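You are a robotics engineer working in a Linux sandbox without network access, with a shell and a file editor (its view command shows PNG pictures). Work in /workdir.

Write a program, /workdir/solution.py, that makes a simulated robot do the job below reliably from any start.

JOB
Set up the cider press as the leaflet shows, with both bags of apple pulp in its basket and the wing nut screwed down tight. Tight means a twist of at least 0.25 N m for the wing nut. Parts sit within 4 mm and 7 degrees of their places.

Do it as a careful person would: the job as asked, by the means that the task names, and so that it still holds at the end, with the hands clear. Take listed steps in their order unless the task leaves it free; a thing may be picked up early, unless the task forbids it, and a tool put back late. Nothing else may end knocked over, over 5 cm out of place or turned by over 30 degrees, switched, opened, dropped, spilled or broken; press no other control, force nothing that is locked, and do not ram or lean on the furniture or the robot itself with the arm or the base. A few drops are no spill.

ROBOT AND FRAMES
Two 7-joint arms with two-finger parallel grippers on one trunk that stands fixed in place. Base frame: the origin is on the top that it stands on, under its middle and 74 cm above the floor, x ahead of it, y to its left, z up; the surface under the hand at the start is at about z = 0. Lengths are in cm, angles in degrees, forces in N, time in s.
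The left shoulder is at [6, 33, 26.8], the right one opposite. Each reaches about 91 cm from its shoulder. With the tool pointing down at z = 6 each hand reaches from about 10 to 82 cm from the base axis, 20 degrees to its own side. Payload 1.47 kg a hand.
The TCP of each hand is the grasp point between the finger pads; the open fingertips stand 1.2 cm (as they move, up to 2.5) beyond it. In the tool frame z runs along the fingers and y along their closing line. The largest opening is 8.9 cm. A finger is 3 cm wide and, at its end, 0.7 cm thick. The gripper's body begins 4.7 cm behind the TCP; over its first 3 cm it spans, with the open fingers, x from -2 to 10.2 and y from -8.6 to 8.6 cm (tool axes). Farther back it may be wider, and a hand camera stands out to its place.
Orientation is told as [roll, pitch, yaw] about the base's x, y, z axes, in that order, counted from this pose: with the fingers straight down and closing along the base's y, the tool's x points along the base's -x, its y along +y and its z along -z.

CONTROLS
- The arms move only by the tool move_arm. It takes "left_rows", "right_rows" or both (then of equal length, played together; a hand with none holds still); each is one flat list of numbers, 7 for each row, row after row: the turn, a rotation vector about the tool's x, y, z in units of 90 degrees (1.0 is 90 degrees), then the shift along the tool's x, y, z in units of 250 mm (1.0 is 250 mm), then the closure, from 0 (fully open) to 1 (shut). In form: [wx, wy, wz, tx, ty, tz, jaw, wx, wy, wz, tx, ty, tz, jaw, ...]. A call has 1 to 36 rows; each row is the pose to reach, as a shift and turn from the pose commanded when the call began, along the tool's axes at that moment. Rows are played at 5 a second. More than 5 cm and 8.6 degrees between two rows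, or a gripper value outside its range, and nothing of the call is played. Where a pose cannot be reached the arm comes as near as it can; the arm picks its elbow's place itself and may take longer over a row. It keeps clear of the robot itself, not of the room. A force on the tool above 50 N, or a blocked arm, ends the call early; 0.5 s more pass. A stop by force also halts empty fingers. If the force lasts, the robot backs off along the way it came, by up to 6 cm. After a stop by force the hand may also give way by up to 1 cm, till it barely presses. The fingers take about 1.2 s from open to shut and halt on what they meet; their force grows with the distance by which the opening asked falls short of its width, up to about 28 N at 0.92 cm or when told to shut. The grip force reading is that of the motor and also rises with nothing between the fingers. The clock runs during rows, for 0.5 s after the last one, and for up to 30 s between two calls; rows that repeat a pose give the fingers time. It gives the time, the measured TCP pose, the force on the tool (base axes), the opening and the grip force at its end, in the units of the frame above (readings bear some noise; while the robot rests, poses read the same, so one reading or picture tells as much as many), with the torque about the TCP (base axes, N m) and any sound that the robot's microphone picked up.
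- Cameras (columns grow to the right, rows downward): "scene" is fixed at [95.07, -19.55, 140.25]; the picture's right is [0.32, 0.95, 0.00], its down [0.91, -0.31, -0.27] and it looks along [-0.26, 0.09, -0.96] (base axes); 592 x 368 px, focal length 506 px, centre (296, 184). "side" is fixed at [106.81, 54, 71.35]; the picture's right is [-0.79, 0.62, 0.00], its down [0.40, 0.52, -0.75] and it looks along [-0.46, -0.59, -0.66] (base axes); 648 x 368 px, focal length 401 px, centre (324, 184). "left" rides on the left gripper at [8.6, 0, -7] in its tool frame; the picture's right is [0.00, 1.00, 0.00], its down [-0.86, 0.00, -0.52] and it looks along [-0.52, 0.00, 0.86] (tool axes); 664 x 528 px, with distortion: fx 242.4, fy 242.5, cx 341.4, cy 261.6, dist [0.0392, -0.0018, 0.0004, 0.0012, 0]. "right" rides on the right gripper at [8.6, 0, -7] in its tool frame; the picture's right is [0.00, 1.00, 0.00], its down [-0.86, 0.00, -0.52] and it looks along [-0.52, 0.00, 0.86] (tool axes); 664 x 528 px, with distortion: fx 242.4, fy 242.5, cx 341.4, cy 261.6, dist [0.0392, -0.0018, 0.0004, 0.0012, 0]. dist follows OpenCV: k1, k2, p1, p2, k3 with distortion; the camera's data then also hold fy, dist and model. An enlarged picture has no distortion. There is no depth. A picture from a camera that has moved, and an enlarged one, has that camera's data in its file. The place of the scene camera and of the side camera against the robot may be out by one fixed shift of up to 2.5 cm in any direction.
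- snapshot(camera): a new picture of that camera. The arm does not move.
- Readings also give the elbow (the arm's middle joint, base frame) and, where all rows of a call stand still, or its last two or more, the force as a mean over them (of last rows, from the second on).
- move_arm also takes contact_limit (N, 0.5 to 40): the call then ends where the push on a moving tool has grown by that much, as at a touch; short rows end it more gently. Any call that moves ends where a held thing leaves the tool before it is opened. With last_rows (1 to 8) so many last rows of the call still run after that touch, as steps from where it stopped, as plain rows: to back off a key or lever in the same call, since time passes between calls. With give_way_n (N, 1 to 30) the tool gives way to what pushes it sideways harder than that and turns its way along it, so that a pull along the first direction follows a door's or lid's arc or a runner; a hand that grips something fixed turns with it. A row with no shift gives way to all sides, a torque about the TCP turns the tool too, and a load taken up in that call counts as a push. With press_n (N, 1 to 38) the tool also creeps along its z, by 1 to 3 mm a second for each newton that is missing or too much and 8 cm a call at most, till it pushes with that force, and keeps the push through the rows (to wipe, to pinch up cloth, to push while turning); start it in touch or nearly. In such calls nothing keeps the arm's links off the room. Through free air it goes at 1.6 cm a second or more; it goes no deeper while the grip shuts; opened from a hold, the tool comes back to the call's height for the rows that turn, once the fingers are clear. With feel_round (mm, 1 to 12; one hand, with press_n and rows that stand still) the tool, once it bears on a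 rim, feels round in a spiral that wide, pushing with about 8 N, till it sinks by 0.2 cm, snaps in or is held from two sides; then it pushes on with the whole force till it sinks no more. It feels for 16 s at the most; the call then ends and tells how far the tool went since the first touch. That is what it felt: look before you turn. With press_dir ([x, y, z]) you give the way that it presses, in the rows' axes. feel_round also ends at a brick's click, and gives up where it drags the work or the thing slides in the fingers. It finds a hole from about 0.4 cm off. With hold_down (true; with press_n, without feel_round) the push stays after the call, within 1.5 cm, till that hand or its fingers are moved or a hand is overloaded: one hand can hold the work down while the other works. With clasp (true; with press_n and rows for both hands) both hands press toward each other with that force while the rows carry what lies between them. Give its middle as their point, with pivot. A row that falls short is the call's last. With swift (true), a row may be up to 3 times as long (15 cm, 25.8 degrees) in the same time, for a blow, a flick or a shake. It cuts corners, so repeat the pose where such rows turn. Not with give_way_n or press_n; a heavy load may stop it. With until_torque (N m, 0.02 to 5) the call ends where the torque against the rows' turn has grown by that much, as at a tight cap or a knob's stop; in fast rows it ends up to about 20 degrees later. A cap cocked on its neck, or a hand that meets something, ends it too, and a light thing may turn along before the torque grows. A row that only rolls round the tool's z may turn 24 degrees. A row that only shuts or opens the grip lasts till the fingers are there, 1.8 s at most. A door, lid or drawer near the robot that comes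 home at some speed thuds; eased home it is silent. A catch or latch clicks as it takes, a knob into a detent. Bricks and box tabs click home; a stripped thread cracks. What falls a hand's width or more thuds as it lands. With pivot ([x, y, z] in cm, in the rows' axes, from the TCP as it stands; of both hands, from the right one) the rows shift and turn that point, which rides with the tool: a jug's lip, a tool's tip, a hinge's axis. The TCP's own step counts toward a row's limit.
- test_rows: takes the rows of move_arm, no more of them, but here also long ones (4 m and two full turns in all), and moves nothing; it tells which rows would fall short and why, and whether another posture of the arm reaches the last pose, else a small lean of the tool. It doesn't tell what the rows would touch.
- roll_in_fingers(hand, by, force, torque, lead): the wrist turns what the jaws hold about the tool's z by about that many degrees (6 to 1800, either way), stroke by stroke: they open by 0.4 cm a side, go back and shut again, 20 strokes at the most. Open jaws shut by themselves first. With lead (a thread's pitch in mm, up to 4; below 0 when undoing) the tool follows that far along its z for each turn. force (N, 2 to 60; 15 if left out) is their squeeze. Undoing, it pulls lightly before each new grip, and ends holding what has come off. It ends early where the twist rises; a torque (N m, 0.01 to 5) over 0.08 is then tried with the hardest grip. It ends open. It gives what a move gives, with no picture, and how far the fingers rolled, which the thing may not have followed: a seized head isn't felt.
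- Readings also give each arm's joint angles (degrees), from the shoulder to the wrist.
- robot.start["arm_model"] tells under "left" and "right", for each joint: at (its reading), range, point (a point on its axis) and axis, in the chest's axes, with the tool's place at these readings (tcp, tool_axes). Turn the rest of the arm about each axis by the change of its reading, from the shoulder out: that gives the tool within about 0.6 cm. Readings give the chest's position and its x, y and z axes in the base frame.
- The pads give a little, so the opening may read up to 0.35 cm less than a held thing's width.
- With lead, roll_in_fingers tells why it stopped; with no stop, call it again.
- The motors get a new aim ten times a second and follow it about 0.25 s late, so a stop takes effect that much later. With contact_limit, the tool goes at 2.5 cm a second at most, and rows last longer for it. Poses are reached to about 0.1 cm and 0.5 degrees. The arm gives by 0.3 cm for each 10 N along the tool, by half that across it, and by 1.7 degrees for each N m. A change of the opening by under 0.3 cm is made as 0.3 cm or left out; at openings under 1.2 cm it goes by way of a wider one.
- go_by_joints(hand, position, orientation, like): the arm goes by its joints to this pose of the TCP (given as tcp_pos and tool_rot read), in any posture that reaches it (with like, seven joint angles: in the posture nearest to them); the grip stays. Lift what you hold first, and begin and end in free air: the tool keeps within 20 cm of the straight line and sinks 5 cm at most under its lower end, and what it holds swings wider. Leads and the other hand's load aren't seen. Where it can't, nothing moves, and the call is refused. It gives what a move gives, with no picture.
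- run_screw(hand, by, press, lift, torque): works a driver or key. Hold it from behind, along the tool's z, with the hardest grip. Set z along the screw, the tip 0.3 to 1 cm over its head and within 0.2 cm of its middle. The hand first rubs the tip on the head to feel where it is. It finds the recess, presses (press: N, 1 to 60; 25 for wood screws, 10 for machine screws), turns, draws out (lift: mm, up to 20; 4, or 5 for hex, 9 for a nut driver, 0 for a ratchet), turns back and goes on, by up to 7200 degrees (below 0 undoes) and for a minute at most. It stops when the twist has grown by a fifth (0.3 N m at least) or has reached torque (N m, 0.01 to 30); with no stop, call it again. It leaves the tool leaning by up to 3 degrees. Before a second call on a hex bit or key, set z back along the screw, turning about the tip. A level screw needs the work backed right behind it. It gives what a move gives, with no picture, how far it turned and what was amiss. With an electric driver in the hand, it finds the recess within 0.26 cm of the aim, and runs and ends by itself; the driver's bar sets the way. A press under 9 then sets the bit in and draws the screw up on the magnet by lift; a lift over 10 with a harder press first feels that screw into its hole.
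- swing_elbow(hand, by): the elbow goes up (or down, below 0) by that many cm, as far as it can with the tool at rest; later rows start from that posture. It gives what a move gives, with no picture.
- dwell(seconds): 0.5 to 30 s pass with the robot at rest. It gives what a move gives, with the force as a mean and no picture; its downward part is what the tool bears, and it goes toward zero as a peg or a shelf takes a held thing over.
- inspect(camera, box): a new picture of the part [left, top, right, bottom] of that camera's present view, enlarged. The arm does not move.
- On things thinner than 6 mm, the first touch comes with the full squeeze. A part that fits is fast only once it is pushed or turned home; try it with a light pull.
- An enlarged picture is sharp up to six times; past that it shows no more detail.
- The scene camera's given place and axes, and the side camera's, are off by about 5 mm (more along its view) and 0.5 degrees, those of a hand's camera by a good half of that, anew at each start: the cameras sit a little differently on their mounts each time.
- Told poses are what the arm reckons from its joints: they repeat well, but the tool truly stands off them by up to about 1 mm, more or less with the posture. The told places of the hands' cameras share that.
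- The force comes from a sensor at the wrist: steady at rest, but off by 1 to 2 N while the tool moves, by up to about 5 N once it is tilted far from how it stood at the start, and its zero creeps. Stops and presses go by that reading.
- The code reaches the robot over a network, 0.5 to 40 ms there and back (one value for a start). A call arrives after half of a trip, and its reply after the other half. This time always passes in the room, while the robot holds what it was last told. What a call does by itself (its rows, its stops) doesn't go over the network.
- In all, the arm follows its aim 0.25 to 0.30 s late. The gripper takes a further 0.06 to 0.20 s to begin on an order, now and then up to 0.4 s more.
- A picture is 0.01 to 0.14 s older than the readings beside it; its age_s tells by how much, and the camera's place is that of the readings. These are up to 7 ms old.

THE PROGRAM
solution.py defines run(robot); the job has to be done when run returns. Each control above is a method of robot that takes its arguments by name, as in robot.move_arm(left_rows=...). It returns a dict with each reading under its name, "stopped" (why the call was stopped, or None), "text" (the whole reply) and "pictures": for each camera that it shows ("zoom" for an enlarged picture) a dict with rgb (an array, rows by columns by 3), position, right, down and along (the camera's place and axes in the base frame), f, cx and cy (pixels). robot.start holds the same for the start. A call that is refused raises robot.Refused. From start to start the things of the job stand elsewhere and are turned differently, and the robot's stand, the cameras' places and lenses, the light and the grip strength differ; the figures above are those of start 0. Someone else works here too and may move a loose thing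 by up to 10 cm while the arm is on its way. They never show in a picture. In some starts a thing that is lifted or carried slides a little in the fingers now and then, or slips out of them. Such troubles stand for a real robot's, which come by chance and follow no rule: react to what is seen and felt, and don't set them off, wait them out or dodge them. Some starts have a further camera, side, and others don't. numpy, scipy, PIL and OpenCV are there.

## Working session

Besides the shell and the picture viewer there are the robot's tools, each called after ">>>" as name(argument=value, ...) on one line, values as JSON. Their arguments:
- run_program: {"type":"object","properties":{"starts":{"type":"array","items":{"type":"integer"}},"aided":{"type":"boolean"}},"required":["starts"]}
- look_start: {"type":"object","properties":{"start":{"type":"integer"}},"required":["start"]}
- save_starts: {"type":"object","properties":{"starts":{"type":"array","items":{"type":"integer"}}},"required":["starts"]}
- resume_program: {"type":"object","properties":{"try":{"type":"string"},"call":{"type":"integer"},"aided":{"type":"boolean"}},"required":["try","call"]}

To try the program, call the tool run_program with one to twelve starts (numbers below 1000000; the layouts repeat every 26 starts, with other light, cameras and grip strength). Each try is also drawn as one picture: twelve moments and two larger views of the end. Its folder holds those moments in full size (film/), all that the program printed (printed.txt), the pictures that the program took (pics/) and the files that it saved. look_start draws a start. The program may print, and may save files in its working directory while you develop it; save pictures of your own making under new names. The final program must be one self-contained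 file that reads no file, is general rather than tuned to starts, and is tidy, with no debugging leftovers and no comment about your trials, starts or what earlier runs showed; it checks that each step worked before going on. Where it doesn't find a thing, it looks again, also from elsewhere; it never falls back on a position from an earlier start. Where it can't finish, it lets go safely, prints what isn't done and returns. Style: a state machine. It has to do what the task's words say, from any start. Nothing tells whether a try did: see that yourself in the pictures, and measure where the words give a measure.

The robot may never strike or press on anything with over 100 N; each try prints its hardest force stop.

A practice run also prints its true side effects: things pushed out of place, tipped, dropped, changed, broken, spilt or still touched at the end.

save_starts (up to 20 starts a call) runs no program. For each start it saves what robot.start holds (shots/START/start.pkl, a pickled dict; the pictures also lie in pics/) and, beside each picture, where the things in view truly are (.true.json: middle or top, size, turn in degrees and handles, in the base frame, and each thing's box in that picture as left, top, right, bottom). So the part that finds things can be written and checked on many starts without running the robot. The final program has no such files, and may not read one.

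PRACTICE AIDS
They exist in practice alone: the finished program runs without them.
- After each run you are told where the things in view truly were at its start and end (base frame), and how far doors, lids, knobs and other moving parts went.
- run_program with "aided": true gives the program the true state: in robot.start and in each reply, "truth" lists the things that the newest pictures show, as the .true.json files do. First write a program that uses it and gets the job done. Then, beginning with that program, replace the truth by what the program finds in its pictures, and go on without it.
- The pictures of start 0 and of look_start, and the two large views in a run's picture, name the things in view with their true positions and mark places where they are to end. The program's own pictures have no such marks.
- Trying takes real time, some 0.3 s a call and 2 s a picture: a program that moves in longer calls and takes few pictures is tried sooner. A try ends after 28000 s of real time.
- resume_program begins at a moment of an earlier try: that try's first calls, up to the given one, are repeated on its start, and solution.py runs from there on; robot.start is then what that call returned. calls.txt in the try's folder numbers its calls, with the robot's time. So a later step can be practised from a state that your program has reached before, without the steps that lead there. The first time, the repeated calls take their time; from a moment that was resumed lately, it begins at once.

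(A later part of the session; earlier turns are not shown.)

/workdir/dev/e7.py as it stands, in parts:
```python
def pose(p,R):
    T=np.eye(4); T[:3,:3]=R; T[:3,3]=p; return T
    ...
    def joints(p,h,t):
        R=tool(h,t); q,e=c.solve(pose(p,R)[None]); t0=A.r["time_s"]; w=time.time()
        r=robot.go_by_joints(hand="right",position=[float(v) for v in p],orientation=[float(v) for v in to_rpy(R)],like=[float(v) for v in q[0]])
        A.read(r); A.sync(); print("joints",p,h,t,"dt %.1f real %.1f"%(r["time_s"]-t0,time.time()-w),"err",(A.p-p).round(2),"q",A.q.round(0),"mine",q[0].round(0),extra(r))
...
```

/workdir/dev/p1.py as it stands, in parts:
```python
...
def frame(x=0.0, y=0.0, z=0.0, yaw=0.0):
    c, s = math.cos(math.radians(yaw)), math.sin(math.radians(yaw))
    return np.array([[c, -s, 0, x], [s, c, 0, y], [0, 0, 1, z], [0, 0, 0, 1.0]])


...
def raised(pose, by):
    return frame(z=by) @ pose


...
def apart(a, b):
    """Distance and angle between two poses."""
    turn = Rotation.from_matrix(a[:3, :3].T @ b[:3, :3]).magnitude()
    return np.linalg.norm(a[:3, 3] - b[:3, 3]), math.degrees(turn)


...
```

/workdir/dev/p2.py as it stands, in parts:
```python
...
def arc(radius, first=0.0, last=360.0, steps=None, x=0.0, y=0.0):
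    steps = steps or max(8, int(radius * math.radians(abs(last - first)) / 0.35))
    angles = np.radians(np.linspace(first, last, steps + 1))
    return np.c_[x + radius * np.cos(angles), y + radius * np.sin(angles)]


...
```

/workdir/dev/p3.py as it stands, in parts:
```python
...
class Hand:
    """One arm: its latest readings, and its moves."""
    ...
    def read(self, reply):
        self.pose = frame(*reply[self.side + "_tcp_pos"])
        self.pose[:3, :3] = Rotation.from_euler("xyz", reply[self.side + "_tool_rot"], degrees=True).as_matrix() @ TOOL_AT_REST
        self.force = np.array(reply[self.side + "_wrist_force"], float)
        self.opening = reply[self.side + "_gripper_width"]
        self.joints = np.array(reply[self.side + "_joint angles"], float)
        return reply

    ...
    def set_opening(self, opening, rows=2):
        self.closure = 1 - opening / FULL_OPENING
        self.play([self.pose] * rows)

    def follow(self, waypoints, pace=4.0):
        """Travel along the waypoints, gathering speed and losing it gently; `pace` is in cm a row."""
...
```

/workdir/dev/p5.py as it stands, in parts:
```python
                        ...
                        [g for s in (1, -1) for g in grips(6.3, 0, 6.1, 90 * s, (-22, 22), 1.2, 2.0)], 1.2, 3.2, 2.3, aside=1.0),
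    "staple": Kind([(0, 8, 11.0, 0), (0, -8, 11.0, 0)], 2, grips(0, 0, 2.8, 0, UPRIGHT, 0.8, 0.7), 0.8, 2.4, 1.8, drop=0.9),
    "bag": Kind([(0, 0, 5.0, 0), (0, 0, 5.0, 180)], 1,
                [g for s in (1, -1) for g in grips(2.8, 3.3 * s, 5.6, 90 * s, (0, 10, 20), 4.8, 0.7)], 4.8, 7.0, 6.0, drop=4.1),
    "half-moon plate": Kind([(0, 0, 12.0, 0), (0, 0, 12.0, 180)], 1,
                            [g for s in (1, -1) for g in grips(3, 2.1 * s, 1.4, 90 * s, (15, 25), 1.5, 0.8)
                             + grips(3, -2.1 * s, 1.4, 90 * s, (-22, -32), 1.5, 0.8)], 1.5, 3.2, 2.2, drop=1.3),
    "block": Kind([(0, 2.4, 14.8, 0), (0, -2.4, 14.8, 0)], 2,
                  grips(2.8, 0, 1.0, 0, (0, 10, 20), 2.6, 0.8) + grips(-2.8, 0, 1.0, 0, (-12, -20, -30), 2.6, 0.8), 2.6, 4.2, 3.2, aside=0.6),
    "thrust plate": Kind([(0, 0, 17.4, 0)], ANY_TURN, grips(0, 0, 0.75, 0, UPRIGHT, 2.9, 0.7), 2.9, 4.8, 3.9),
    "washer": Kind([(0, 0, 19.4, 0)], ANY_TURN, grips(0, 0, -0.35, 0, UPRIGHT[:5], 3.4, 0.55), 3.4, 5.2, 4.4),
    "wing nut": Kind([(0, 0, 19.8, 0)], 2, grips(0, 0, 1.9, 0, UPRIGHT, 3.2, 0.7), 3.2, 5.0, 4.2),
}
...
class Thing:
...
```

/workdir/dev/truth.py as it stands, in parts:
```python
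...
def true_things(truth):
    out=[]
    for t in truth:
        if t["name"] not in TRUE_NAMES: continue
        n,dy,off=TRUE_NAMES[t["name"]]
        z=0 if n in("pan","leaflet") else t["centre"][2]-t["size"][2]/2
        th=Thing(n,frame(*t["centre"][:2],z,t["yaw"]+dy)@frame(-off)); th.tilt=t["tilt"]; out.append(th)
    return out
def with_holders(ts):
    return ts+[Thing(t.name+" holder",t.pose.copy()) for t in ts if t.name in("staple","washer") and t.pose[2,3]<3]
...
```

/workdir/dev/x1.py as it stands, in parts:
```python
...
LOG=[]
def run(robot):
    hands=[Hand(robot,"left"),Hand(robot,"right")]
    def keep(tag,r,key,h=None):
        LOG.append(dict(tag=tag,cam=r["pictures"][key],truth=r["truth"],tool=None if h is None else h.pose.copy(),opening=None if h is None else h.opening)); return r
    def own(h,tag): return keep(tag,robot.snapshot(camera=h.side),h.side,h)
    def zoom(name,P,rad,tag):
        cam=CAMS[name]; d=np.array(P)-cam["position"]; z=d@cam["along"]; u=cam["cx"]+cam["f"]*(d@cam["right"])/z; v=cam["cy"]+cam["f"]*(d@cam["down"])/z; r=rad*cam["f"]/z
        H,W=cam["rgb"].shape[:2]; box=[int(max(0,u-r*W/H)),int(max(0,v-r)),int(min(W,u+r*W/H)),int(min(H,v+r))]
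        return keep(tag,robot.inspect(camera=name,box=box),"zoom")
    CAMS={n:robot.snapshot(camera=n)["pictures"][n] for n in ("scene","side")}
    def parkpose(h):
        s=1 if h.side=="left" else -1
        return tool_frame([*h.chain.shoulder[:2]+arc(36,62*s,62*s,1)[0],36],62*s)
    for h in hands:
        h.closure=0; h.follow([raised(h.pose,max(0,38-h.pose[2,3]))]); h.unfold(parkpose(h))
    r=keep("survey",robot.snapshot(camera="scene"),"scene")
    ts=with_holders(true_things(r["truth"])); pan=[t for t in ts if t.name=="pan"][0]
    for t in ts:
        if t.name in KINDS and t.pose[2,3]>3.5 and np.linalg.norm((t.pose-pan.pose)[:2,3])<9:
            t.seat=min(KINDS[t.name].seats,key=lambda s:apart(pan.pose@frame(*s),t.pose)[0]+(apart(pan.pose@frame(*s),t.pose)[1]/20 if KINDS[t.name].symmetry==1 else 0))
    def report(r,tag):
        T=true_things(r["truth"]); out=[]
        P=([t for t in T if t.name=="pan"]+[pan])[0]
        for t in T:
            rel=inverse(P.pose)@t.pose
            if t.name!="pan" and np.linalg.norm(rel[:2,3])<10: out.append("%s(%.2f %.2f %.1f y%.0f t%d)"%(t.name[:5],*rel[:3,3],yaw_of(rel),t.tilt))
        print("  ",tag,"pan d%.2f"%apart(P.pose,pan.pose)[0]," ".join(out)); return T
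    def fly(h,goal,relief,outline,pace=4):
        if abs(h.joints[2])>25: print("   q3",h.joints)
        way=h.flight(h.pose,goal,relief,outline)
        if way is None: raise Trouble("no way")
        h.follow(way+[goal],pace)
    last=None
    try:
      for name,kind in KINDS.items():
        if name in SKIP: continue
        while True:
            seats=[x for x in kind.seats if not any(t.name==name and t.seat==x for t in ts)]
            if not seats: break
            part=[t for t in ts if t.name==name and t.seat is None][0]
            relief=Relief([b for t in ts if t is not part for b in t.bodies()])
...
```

```bash
cd /workdir
sed -i 's/(0, 8, 11.0, 0), (0, -8, 11.0, 0)/(0, 8, 11.3, 0), (0, -8, 11.3, 0)/; s/1.8, drop=0.9/1.8, drop=0.6/; s/(0, 0, 5.0, 0), (0, 0, 5.0, 180)/(0, 0, 5.1, 0), (0, 0, 5.1, 180)/; s/(0, 0, 12.0, 0), (0, 0, 12.0, 180)/(0, 0, 12.1, 0), (0, 0, 12.1, 180)/; s/14\.8, 0)/14.9, 0)/g; s/17\.4, 0)/17.5, 0)/; s/19\.4, 0)/19.5, 0)/; s/19\.8, 0)/19.9, 0)/; s/drop=1.3/drop=1.2/' dev/p5.py
python3 - <<'E'
s=open('/workdir/dev/x1.py').read()
s=s.replace('''    for h in hands:
        h.closure=0;''','''    for h in hands if robot.start["time_s"]<1 else []:
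        h.closure=0;''')
s=s.replace("arc(36,62*s,62*s,1)[0],36],62*s)","arc(34,8*s,8*s,1)[0],50],8*s)")
s=s.replace('''ts=with_holders(true_things(r["truth"]));''','''seen={(t["name"],tuple(t["centre"])):t for t in r["truth"]+robot.snapshot(camera="side")["truth"]}
    ts=with_holders(true_things(seen.values())); ts.append(Thing("leaflet",frame(21.3,6.5,0,-7)));''')
s=s.replace('''        if abs(h.joints[2])>25: print("   q3",h.joints)''','''        if abs(h.joints[2])>25:
            q=h.joints; p=h.pose; r=h.read(robot.swing_elbow(hand=h.side,by=15)); print("   swing",q.round(0),"->",h.joints.round(0),"tool moved %.2f %.1f"%apart(p,h.pose),r["text"].split("\\n")[0][:80])''')
s=s.replace('''pan=[t for t in ts if t.name=="pan"][0]''','''pan=[t for t in ts if t.name=="pan"][0]; pan.pose=pan.pose@frame(0.02,0.07)''')
s=s.replace("last=None","last=hands[0]")
open('/workdir/dev/x1.py','w').write(s)
E
cat dev/p1.py dev/p2.py dev/p3.py dev/p5.py dev/truth.py dev/x1.py > solution.py; tail -3 runs/020_start10/calls.txt
```

```text
144 213.3 s move_arm
145 213.3 s snapshot
146 214.9 s move_arm
```

>>> resume_program(try="020_start10", call=146, aided=true)

```text
start 10: the program crashed; ended at 258 s after 34 calls; force stops 0; side effects: none; picture: runs/021_start10/film.png
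truly, at the start (base frame, cm): press pan middle [54.5, 1.7, 11.1], turned 92.0 degrees; drain plate middle [40.7, -19.7, 1.6], turned 93.0 degrees; basket half middle [40.6, -35.4, 5.4], turned 93.0 degrees; lock staple middle [62.0, -38.0, 2.7], turned 93.0 degrees; apple pulp bag middle [44.6, 22.0, 3.9], turned 90.0 degrees; half-moon plate middle [44.1, 38.0, 1.8], turned 90.0 degrees; press block middle [56.9, -21.8, 1.7], turned 93.0 degrees; basket half middle [51.1, -34.8, 5.4], turned 93.0 degrees; lock staple middle [61.6, -31.0, 2.7], turned 93.0 degrees; apple pulp bag middle [54.1, 22.0, 3.9], turned 90.0 degrees; half-moon plate middle [53.1, 38.0, 1.8], turned 90.0 degrees; press block middle [56.5, -15.8, 1.7], turned 93.0 degrees; thrust plate middle [64.8, 20.5, 1.4], turned 90.0 degrees; brass washer middle [64.8, 29.5, 1.4], turned 90.0 degrees; wing nut middle [64.5, 39.5, 2.0], turned 90.0 degrees; press leaflet middle [19.9, 5.7, 13.3], turned 87.0 degrees
truly, at the end (base frame, cm): press pan middle [54.5, 1.7, 11.1], turned 92.0 degrees; drain plate middle [54.0, 1.8, 5.7], turned 174.0 degrees; basket half middle [50.6, 1.7, 9.5], turned 92.0 degrees; lock staple middle [54.5, -6.3, 13.4], turned 88.0 degrees; apple pulp bag middle [51.1, 2.1, 8.6], turned 91.0 degrees; half-moon plate middle [51.1, 1.5, 13.5], turned 93.0 degrees; press block middle [56.9, -21.8, 1.7], turned 93.0 degrees; basket half middle [57.8, 1.8, 9.5], turned -88.0 degrees; lock staple middle [53.9, 9.7, 13.4], turned 88.0 degrees; apple pulp bag middle [57.4, 2.1, 8.6], turned -81.0 degrees; half-moon plate middle [53.5, 37.5, 1.8], turned 93.0 degrees; press block middle [56.5, -15.8, 1.7], turned 93.0 degrees; thrust plate middle [64.8, 20.5, 1.4], turned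 90.0 degrees; brass washer middle [64.8, 29.5, 1.4], turned 90.0 degrees; wing nut middle [64.5, 39.5, 2.0], turned 90.0 degrees; pulp tray middle [55.0, 30.5, 0.6], turned 90.0 degrees
   plan half-moon plate left cost 4.0 take h -90 t 15 put h -88 (0, 0, 12.1, 180)
   swing [  2.  51.  70.  56. -49. 100. -33.] -> [ 17.  37.  32.  58. -21.  91. -44.] tool moved 0.05 0.1 time_s: 216.8
   w 1.60 -> 1.60 F [-0.2  0.1 -0.7]
   in hand err [-0.13 -0.01 -0.02] tilt 0
   down hit False left [-0.01  0.01  1.18] F [-0.1  0.1 -0.6]
   done pan d0.07 drain(-0.05 0.12 4.5 y172 t0) baske(0.10 0.14 4.5 y180 t0) stapl(0.17 -8.00 11.3 y-4 t0) bag(0.02 0.47 5.1 y179 t0) half-(-0.01 -0.03 12.1 y-179 t0) baske(0.20 -0.02 4.5 y0 t0) stapl(0.13 8.02 11.3 y-4 t0) bag(0.43 -0.06 5.1 y7 t0)
   plan half-moon plate left cost 5.4 take h 90 t -22 put h -88 (0, 0, 12.1, 0)
   swing [ 17.  31.  35.  74. -26.  92. -36.] -> [ 25.  28.  23.  75. -20.  90. -39.] tool moved 0.02 0.1 time_s: 244.9
Traceback (most recent call last):
  File "solution.py", line 565, in run
    h.follow([raised(h.pose,4)],2); own(h,name+" lifted")
    ~~~~~~~~^^^^^^^^^^^^^^^^^^^^^^
  File "solution.py", line 320, in follow
    raise Trouble(f"the {self.side} arm was stopped: {stopped}")
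<run_path>.Trouble: the left arm was stopped: stopped in row 5 (left hand): the held thing left the tool; the commanded pose is now the measured one
```

```bash
cd /workdir && python3 - <<'E'
s=open('/workdir/dev/x1.py').read()
s=s.replace('''def run(robot):
    hands=[Hand(robot,"left"),Hand(robot,"right")]
''','''def run(robot):
    hands=[Hand(robot,"left"),Hand(robot,"right")]
    for _ in range(5):
        try: return attempt(robot,hands)
        except Trouble as e:
            print("TROUBLE",e)
            if "left the tool" not in str(e): raise
            for h in hands:
                if h.opening<8 and h.pose[2,3]<28: h.set_opening(5); h.follow([raised(h.pose,10)])
def attempt(robot,hands):
''')
open('/workdir/dev/x1.py','w').write(s)
E
cat dev/p1.py dev/p2.py dev/p3.py dev/p5.py dev/truth.py dev/x1.py > solution.py; tail -8 runs/021_start10/calls.txt
```

```text
173 244.9 s swing_elbow
174 251.1 s move_arm
175 251.1 s snapshot
176 252.5 s move_arm
177 253.2 s move_arm
178 255.4 s move_arm
179 256.8 s move_arm
180 258.2 s move_arm
```

>>> resume_program(try="021_start10", call=175, aided=true)

```text
start 10: the program ran to its end; ended at 418 s after 136 calls; force stops 0; side effects: press nut is still touched; picture: runs/022_start10/film.png
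truly, at the start (base frame, cm): press pan middle [54.5, 1.7, 11.1], turned 92.0 degrees; drain plate middle [40.7, -19.7, 1.6], turned 93.0 degrees; basket half middle [40.6, -35.4, 5.4], turned 93.0 degrees; lock staple middle [62.0, -38.0, 2.7], turned 93.0 degrees; apple pulp bag middle [44.6, 22.0, 3.9], turned 90.0 degrees; half-moon plate middle [44.1, 38.0, 1.8], turned 90.0 degrees; press block middle [56.9, -21.8, 1.7], turned 93.0 degrees; basket half middle [51.1, -34.8, 5.4], turned 93.0 degrees; lock staple middle [61.6, -31.0, 2.7], turned 93.0 degrees; apple pulp bag middle [54.1, 22.0, 3.9], turned 90.0 degrees; half-moon plate middle [53.1, 38.0, 1.8], turned 90.0 degrees; press block middle [56.5, -15.8, 1.7], turned 93.0 degrees; thrust plate middle [64.8, 20.5, 1.4], turned 90.0 degrees; brass washer middle [64.8, 29.5, 1.4], turned 90.0 degrees; wing nut middle [64.5, 39.5, 2.0], turned 90.0 degrees; press leaflet middle [19.9, 5.7, 13.3], turned 87.0 degrees
truly, at the end (base frame, cm): press pan middle [54.5, 1.7, 11.1], turned 92.0 degrees; drain plate middle [54.0, 1.8, 5.7], turned 174.0 degrees; basket half middle [50.6, 1.7, 9.5], turned 92.0 degrees; lock staple middle [54.5, -6.3, 13.4], turned 88.0 degrees; apple pulp bag middle [51.1, 2.1, 8.6], turned 91.0 degrees; half-moon plate middle [51.1, 1.5, 13.5], turned 93.0 degrees; press block middle [53.9, 4.1, 16.2], turned 92.0 degrees; basket half middle [57.8, 1.8, 9.5], turned -88.0 degrees; lock staple middle [53.9, 9.7, 13.4], turned 88.0 degrees; apple pulp bag middle [57.4, 2.1, 8.6], turned -81.0 degrees; half-moon plate middle [57.0, 1.9, 13.5], turned -87.0 degrees; press block middle [54.2, -0.6, 16.2], turned 92.0 degrees; thrust plate middle [54.1, 1.7, 18.5], turned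 32.0 degrees; brass washer middle [54.1, 1.7, 19.7], turned 93.0 degrees; wing nut middle [54.0, 1.7, 22.6], turned 92.0 degrees; press leaflet middle [21.4, 6.5, 13.3], turned 82.0 degrees
0.01 -0.03 12.1 y-179 t0) block(-0.07 2.42 14.9 y0 t0) baske(0.20 -0.02 4.5 y0 t0) stapl(0.13 8.02 11.3 y-4 t0) bag(0.43 -0.06 5.1 y7 t0) half-(0.01 0.06 12.1 y1 t0)
   plan block right cost 7.7 take h 3 t -0 put h 2 (0, -2.4, 14.9, 0)
   swing [  6.  18.  42.  96. -23.  64.  53.] -> [ 30.  14.  13.  97. -13.  61.  46.] tool moved 0.06 0.1 time_s: 311.0
   w 2.59 -> 2.59 F [ 0.2  0.2 -0.4]
   in hand err [-0.01  0.09  0.09] tilt 0
   down hit True left [ 0.   -0.01 -0.06] F [0.1 0.2 0.1]
   done pan d0.07 drain(-0.05 0.12 4.5 y172 t0) baske(0.10 0.14 4.5 y180 t0) stapl(0.17 -8.00 11.3 y-4 t0) bag(0.02 0.47 5.1 y179 t0) half-(-0.01 -0.03 12.1 y-179 t0) block(-0.07 2.42 14.9 y0 t0) baske(0.20 -0.02 4.5 y0 t0) stapl(0.13 8.02 11.3 y-4 t0) bag(0.43 -0.06 5.1 y7 t0) half-(0.01 0.06 12.1 y1 t0) block(0.07 -2.19 14.9 y0 t0)
   plan thrust plate left cost 3.7 take h 90 t -0 put h 32 (0, 0, 17.5, 0)
   w 3.01 -> 3.01 F [ 0.3  0.3 -2.9]
   in hand err [ 0.03 -0.13  0.02] tilt 0
   down hit True left [-0.02  0.01  0.  ] F [ 0.   0.  -1.9]
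   done pan d0.07 drain(-0.05 0.12 4.5 y172 t0) baske(0.10 0.14 4.5 y180 t0) stapl(0.17 -8.00 11.3 y-4 t0) bag(0.02 0.47 5.1 y179 t0) half-(-0.01 -0.03 12.1 y-179 t0) block(-0.07 2.42 14.9 y0 t0) baske(0.20 -0.02 4.5 y0 t0) stapl(0.13 8.02 11.3 y-4 t0) bag(0.43 -0.06 5.1 y7 t0) half-(0.01 0.06 12.1 y1 t0) block(0.07 -2.29 14.9 y0 t0) thrus(0.05 0.01 17.5 y30 t0)
   plan washer left cost 6.8 take h 15 t -20 put h 17 (0, 0, 19.5, 0)
   swing [12. 21. 26. 87. -9. 74. 72.] -> [12. 21. 26. 87. -9. 74. 72.] tool moved 0.05 0.1 time_s: 364.4
TROUBLE the left arm was stopped: stopped in row 6 (left hand): the held thing left the tool; the commanded pose is now the measured one
   plan washer left cost 5.9 take h 5 t -0 put h 2 (0, 0, 19.5, 0)
   w 3.39 -> 3.39 F [ 0.3  0.4 -0.2]
   in hand err [ 0.02 -0.06  0.01] tilt 0
   down hit True left [ 0.   -0.01  0.03] F [0.4 0.4 0.8]
   done pan d0.07 baske(0.10 0.14 4.5 y180 t0) stapl(0.17 -8.00 11.3 y-4 t0) bag(0.02 0.47 5.1 y179 t0) half-(-0.01 -0.03 12.1 y-179 t0) block(-0.07 2.42 14.9 y0 t0) baske(0.20 -0.02 4.5 y0 t0) stapl(0.13 8.02 11.3 y-4 t0) bag(0.43 -0.06 5.1 y7 t0) half-(0.01 0.06 12.1 y1 t0) block(0.07 -2.29 14.9 y0 t0) thrus(0.05 0.01 17.5 y30 t0) washe(0.05 0.01 19.5 y1 t0)
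   plan wing nut left cost 2.7 take h 90 t -0 put h 92 (0, 0, 19.9, 0)
   w 3.20 -> 3.20 F [ 0.5  0.6 -1.9]
   in hand err [-0.06  0.03  0.05] tilt 0
   down hit True left [-0.07 -0.01  1.08] F [ 1.3  0.1 -1.8]
```

```bash
cd /workdir && ls && ls dev runs && wc -l dev/*.py
```

```text
dev
montage.py
pics
runs
shots
solution.py
start0
v
dev:
e1.py
e2.py
e3.py
e4.py
e5.py
e6.py
e7.py
gripper.pkl
kin.py
lib0.py
p1.py
p2.py
p3.py
p5.py
sheet.py
t_dbg.py
t_plan.py
truth.py
views10.pkl
viz.py
x1.py
x2.py
x3.py
x4.py
xb.py

runs:
002_start0
003_start1
004_start10
005_start10
006_start10
007_start10
008_start10
009_start10
010_start10
011_start10
012_start10
013_start10
014_start10
015_start10
016_start10
017_start10
018_start10
019_start10
020_start10
021_start10
022_start10
   13 dev/e1.py
   27 dev/e2.py
   20 dev/e3.py
   38 dev/e4.py
   15 dev/e5.py
   50 dev/e6.py
   26 dev/e7.py
   49 dev/kin.py
   82 dev/lib0.py
   80 dev/p1.py
   76 dev/p2.py
  230 dev/p3.py
   95 dev/p5.py
    9 dev/sheet.py
   13 dev/t_dbg.py
   14 dev/t_plan.py
   22 dev/truth.py
   20 dev/viz.py
   93 dev/x1.py
   26 dev/x2.py
   12 dev/x3.py
   21 dev/x4.py
   10 dev/xb.py
 1041 total
```

```bash
cd /workdir && cat dev/p1.py dev/p2.py
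```

```text
"""Set up the cider press as its leaflet shows, then screw the wing nut down.

Lengths are in cm and angles in degrees. A pose is a 4 x 4 matrix in the robot's base frame.
The press frame stands on the table under the spindle, with x toward the spout.
"""
import math
from dataclasses import dataclass, field
from functools import lru_cache

import cv2
import numpy as np
from scipy.spatial import ConvexHull
from scipy.spatial.transform import Rotation

TRAY_FLOOR = 0.4
SPINDLE_TOP = 22.4
FULL_OPENING = 8.88
TOOL_AT_REST = np.diag([-1.0, 1.0, -1.0])


class Trouble(Exception):
    """A step did not go as planned."""


# ---------------------------------------------------------------- poses

def wrap(angle):
    return (angle + 180) % 360 - 180


def frame(x=0.0, y=0.0, z=0.0, yaw=0.0):
    c, s = math.cos(math.radians(yaw)), math.sin(math.radians(yaw))
    return np.array([[c, -s, 0, x], [s, c, 0, y], [0, 0, 1, z], [0, 0, 0, 1.0]])


def tool_frame(position, heading, tilt=0.0):
    """Fingers down, camera toward `heading`; `tilt` turns about the closing line and lowers the camera."""
    c, s = math.cos(math.radians(tilt)), math.sin(math.radians(tilt))
    return frame(*position, heading) @ np.array([[c, 0, -s, 0], [0, -1, 0, 0], [-s, 0, -c, 0], [0, 0, 0, 1.0]])


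def raised(pose, by):
    return frame(z=by) @ pose


def moved(pose, points):
    return points @ np.swapaxes(pose[..., :3, :3], -1, -2) + pose[..., None, :3, 3]


def yaw_of(pose):
    return math.degrees(math.atan2(pose[1, 0], pose[0, 0]))


def lean_of(pose):
    return math.degrees(math.acos(min(1.0, pose[2, 2])))


def heading_of(tool):
    return math.degrees(math.atan2(tool[0, 1], -tool[1, 1]))


def tilt_of(tool):
    return math.degrees(math.atan2(-tool[2, 0], -tool[2, 2]))


def apart(a, b):
    """Distance and angle between two poses."""
    turn = Rotation.from_matrix(a[:3, :3].T @ b[:3, :3]).magnitude()
    return np.linalg.norm(a[:3, 3] - b[:3, 3]), math.degrees(turn)


def between(a, b, share):
    pose = np.eye(4)
    turn = Rotation.from_matrix(a[:3, :3].T @ b[:3, :3]).as_rotvec()
    pose[:3, :3] = a[:3, :3] @ Rotation.from_rotvec(turn * share).as_matrix()
    pose[:3, 3] = a[:3, 3] + (b[:3, 3] - a[:3, 3]) * share
    return pose


inverse = np.linalg.inv


# ---------------------------------------------------------------- shapes

def arc(radius, first=0.0, last=360.0, steps=None, x=0.0, y=0.0):
    steps = steps or max(8, int(radius * math.radians(abs(last - first)) / 0.35))
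    angles = np.radians(np.linspace(first, last, steps + 1))
    return np.c_[x + radius * np.cos(angles), y + radius * np.sin(angles)]


def oblong(length, width, x=0.0, y=0.0, turn=0.0):
    corners = np.array([[1, 1, 0], [-1, 1, 0], [-1, -1, 0], [1, -1, 0], [1, 1, 0]]) * [length / 2, width / 2, 0]
    return moved(frame(yaw=turn), corners + [x, y, 0])[:, :2]


def level(outline, z):
    return np.c_[outline, np.full(len(outline), z)]


def slab(low, high):
    """Corners of a body between two rectangles, each given as x0, x1, y0, y1, z."""
    return np.array([[[[x, y, r[4]] for y in r[2:4]] for x in r[:2]] for r in (low, high)], float)


class Shape:
    """A rigid thing: convex bodies that take up room, and the edges that a camera can see."""

    def __init__(self):
        self.bodies = []

    def body(self, outline, low, high):
        self.bodies.append(np.r_[level(outline, low), level(outline, high)])

    def box(self, outline, low, high):
        self.body(outline, low, high)

    def drum(self, radius, low, high, x=0.0, y=0.0):
        self.body(arc(radius, steps=12, x=x, y=y), low, high)

    def ring(self, inner, outer, low, high, first=0, last=360, pieces=12):
        cuts = np.linspace(first, last, pieces + 1)
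        for a, b in zip(cuts, cuts[1:]):
            self.body(np.r_[arc(outer, a, b, 2), arc(inner, a, b, 1)], low, high)


def build_shapes():
    s = {name: Shape() for name in ("pan", "drain plate", "basket half", "staple", "staple holder", "bag", "half-moon plate",
                                    "block", "thrust plate", "washer", "washer holder", "wing nut", "leaflet")}
    p = s["pan"]
    p.drum(8.9, 4.1, 4.5); p.ring(8.5, 8.9, 4.5, 6.2); p.drum(0.7, 4.5, SPINDLE_TOP); p.box(oblong(2.2, 1.2, 9.8), 4.0, 5.2)
    p = s["drain plate"]
    p.drum(5.85, 0, 0.5); p.drum(1.3, 0.5, 2.4)
    p = s["basket half"]
    for k in range(-4, 5): p.box(oblong(0.8, 1.7, 6.4, turn=20 * k), 0, 10)
    for side in (1, -1): p.drum(0.75, 7.8, 9.0, 1.15, 8.0 * side)
    p = s["staple"]
    p.box(oblong(3.6, 0.8), 2.5, 4.2)
    for side in (1, -1): p.drum(0.25, 0, 2.5, 1.15 * side)
    s["staple holder"].box(oblong(4.6, 1.7), -0.2, 2.4)
    s["bag"].ring(1.7, 5.6, 0, 7, -86, 86, 4)
    p = s["half-moon plate"]
    p.ring(1.0, 5.75, 0, 1.2, -88, 88, 4); p.box(oblong(1.5, 7.2, 3.0), 1.2, 2.8)
    s["block"].box(oblong(9.2, 2.6), 0, 2.6)
    p = s["thrust plate"]
    p.drum(4.0, 0, 0.5); p.drum(1.45, 0.5, 2.0)
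    s["washer"].drum(1.7, 0, 0.4)
    s["washer holder"].box(oblong(5, 2.1), -0.8, 0)
    p = s["wing nut"]
    p.drum(1.6, 0, 3.2); p.box(oblong(9.3, 0.84), 0.78, 1.62)
    for side in (1, -1): p.drum(0.75, 0.45, 1.95, 4.65 * side)
    p = s["leaflet"]
    for k in range(8): p.box(oblong(19.3 / 8, 42, -9.65 + (k + 0.5) * 19.3 / 8), 0, 26.5 * min(1, (8.5 - k) / 8))
    return s


SHAPES = build_shapes()
```

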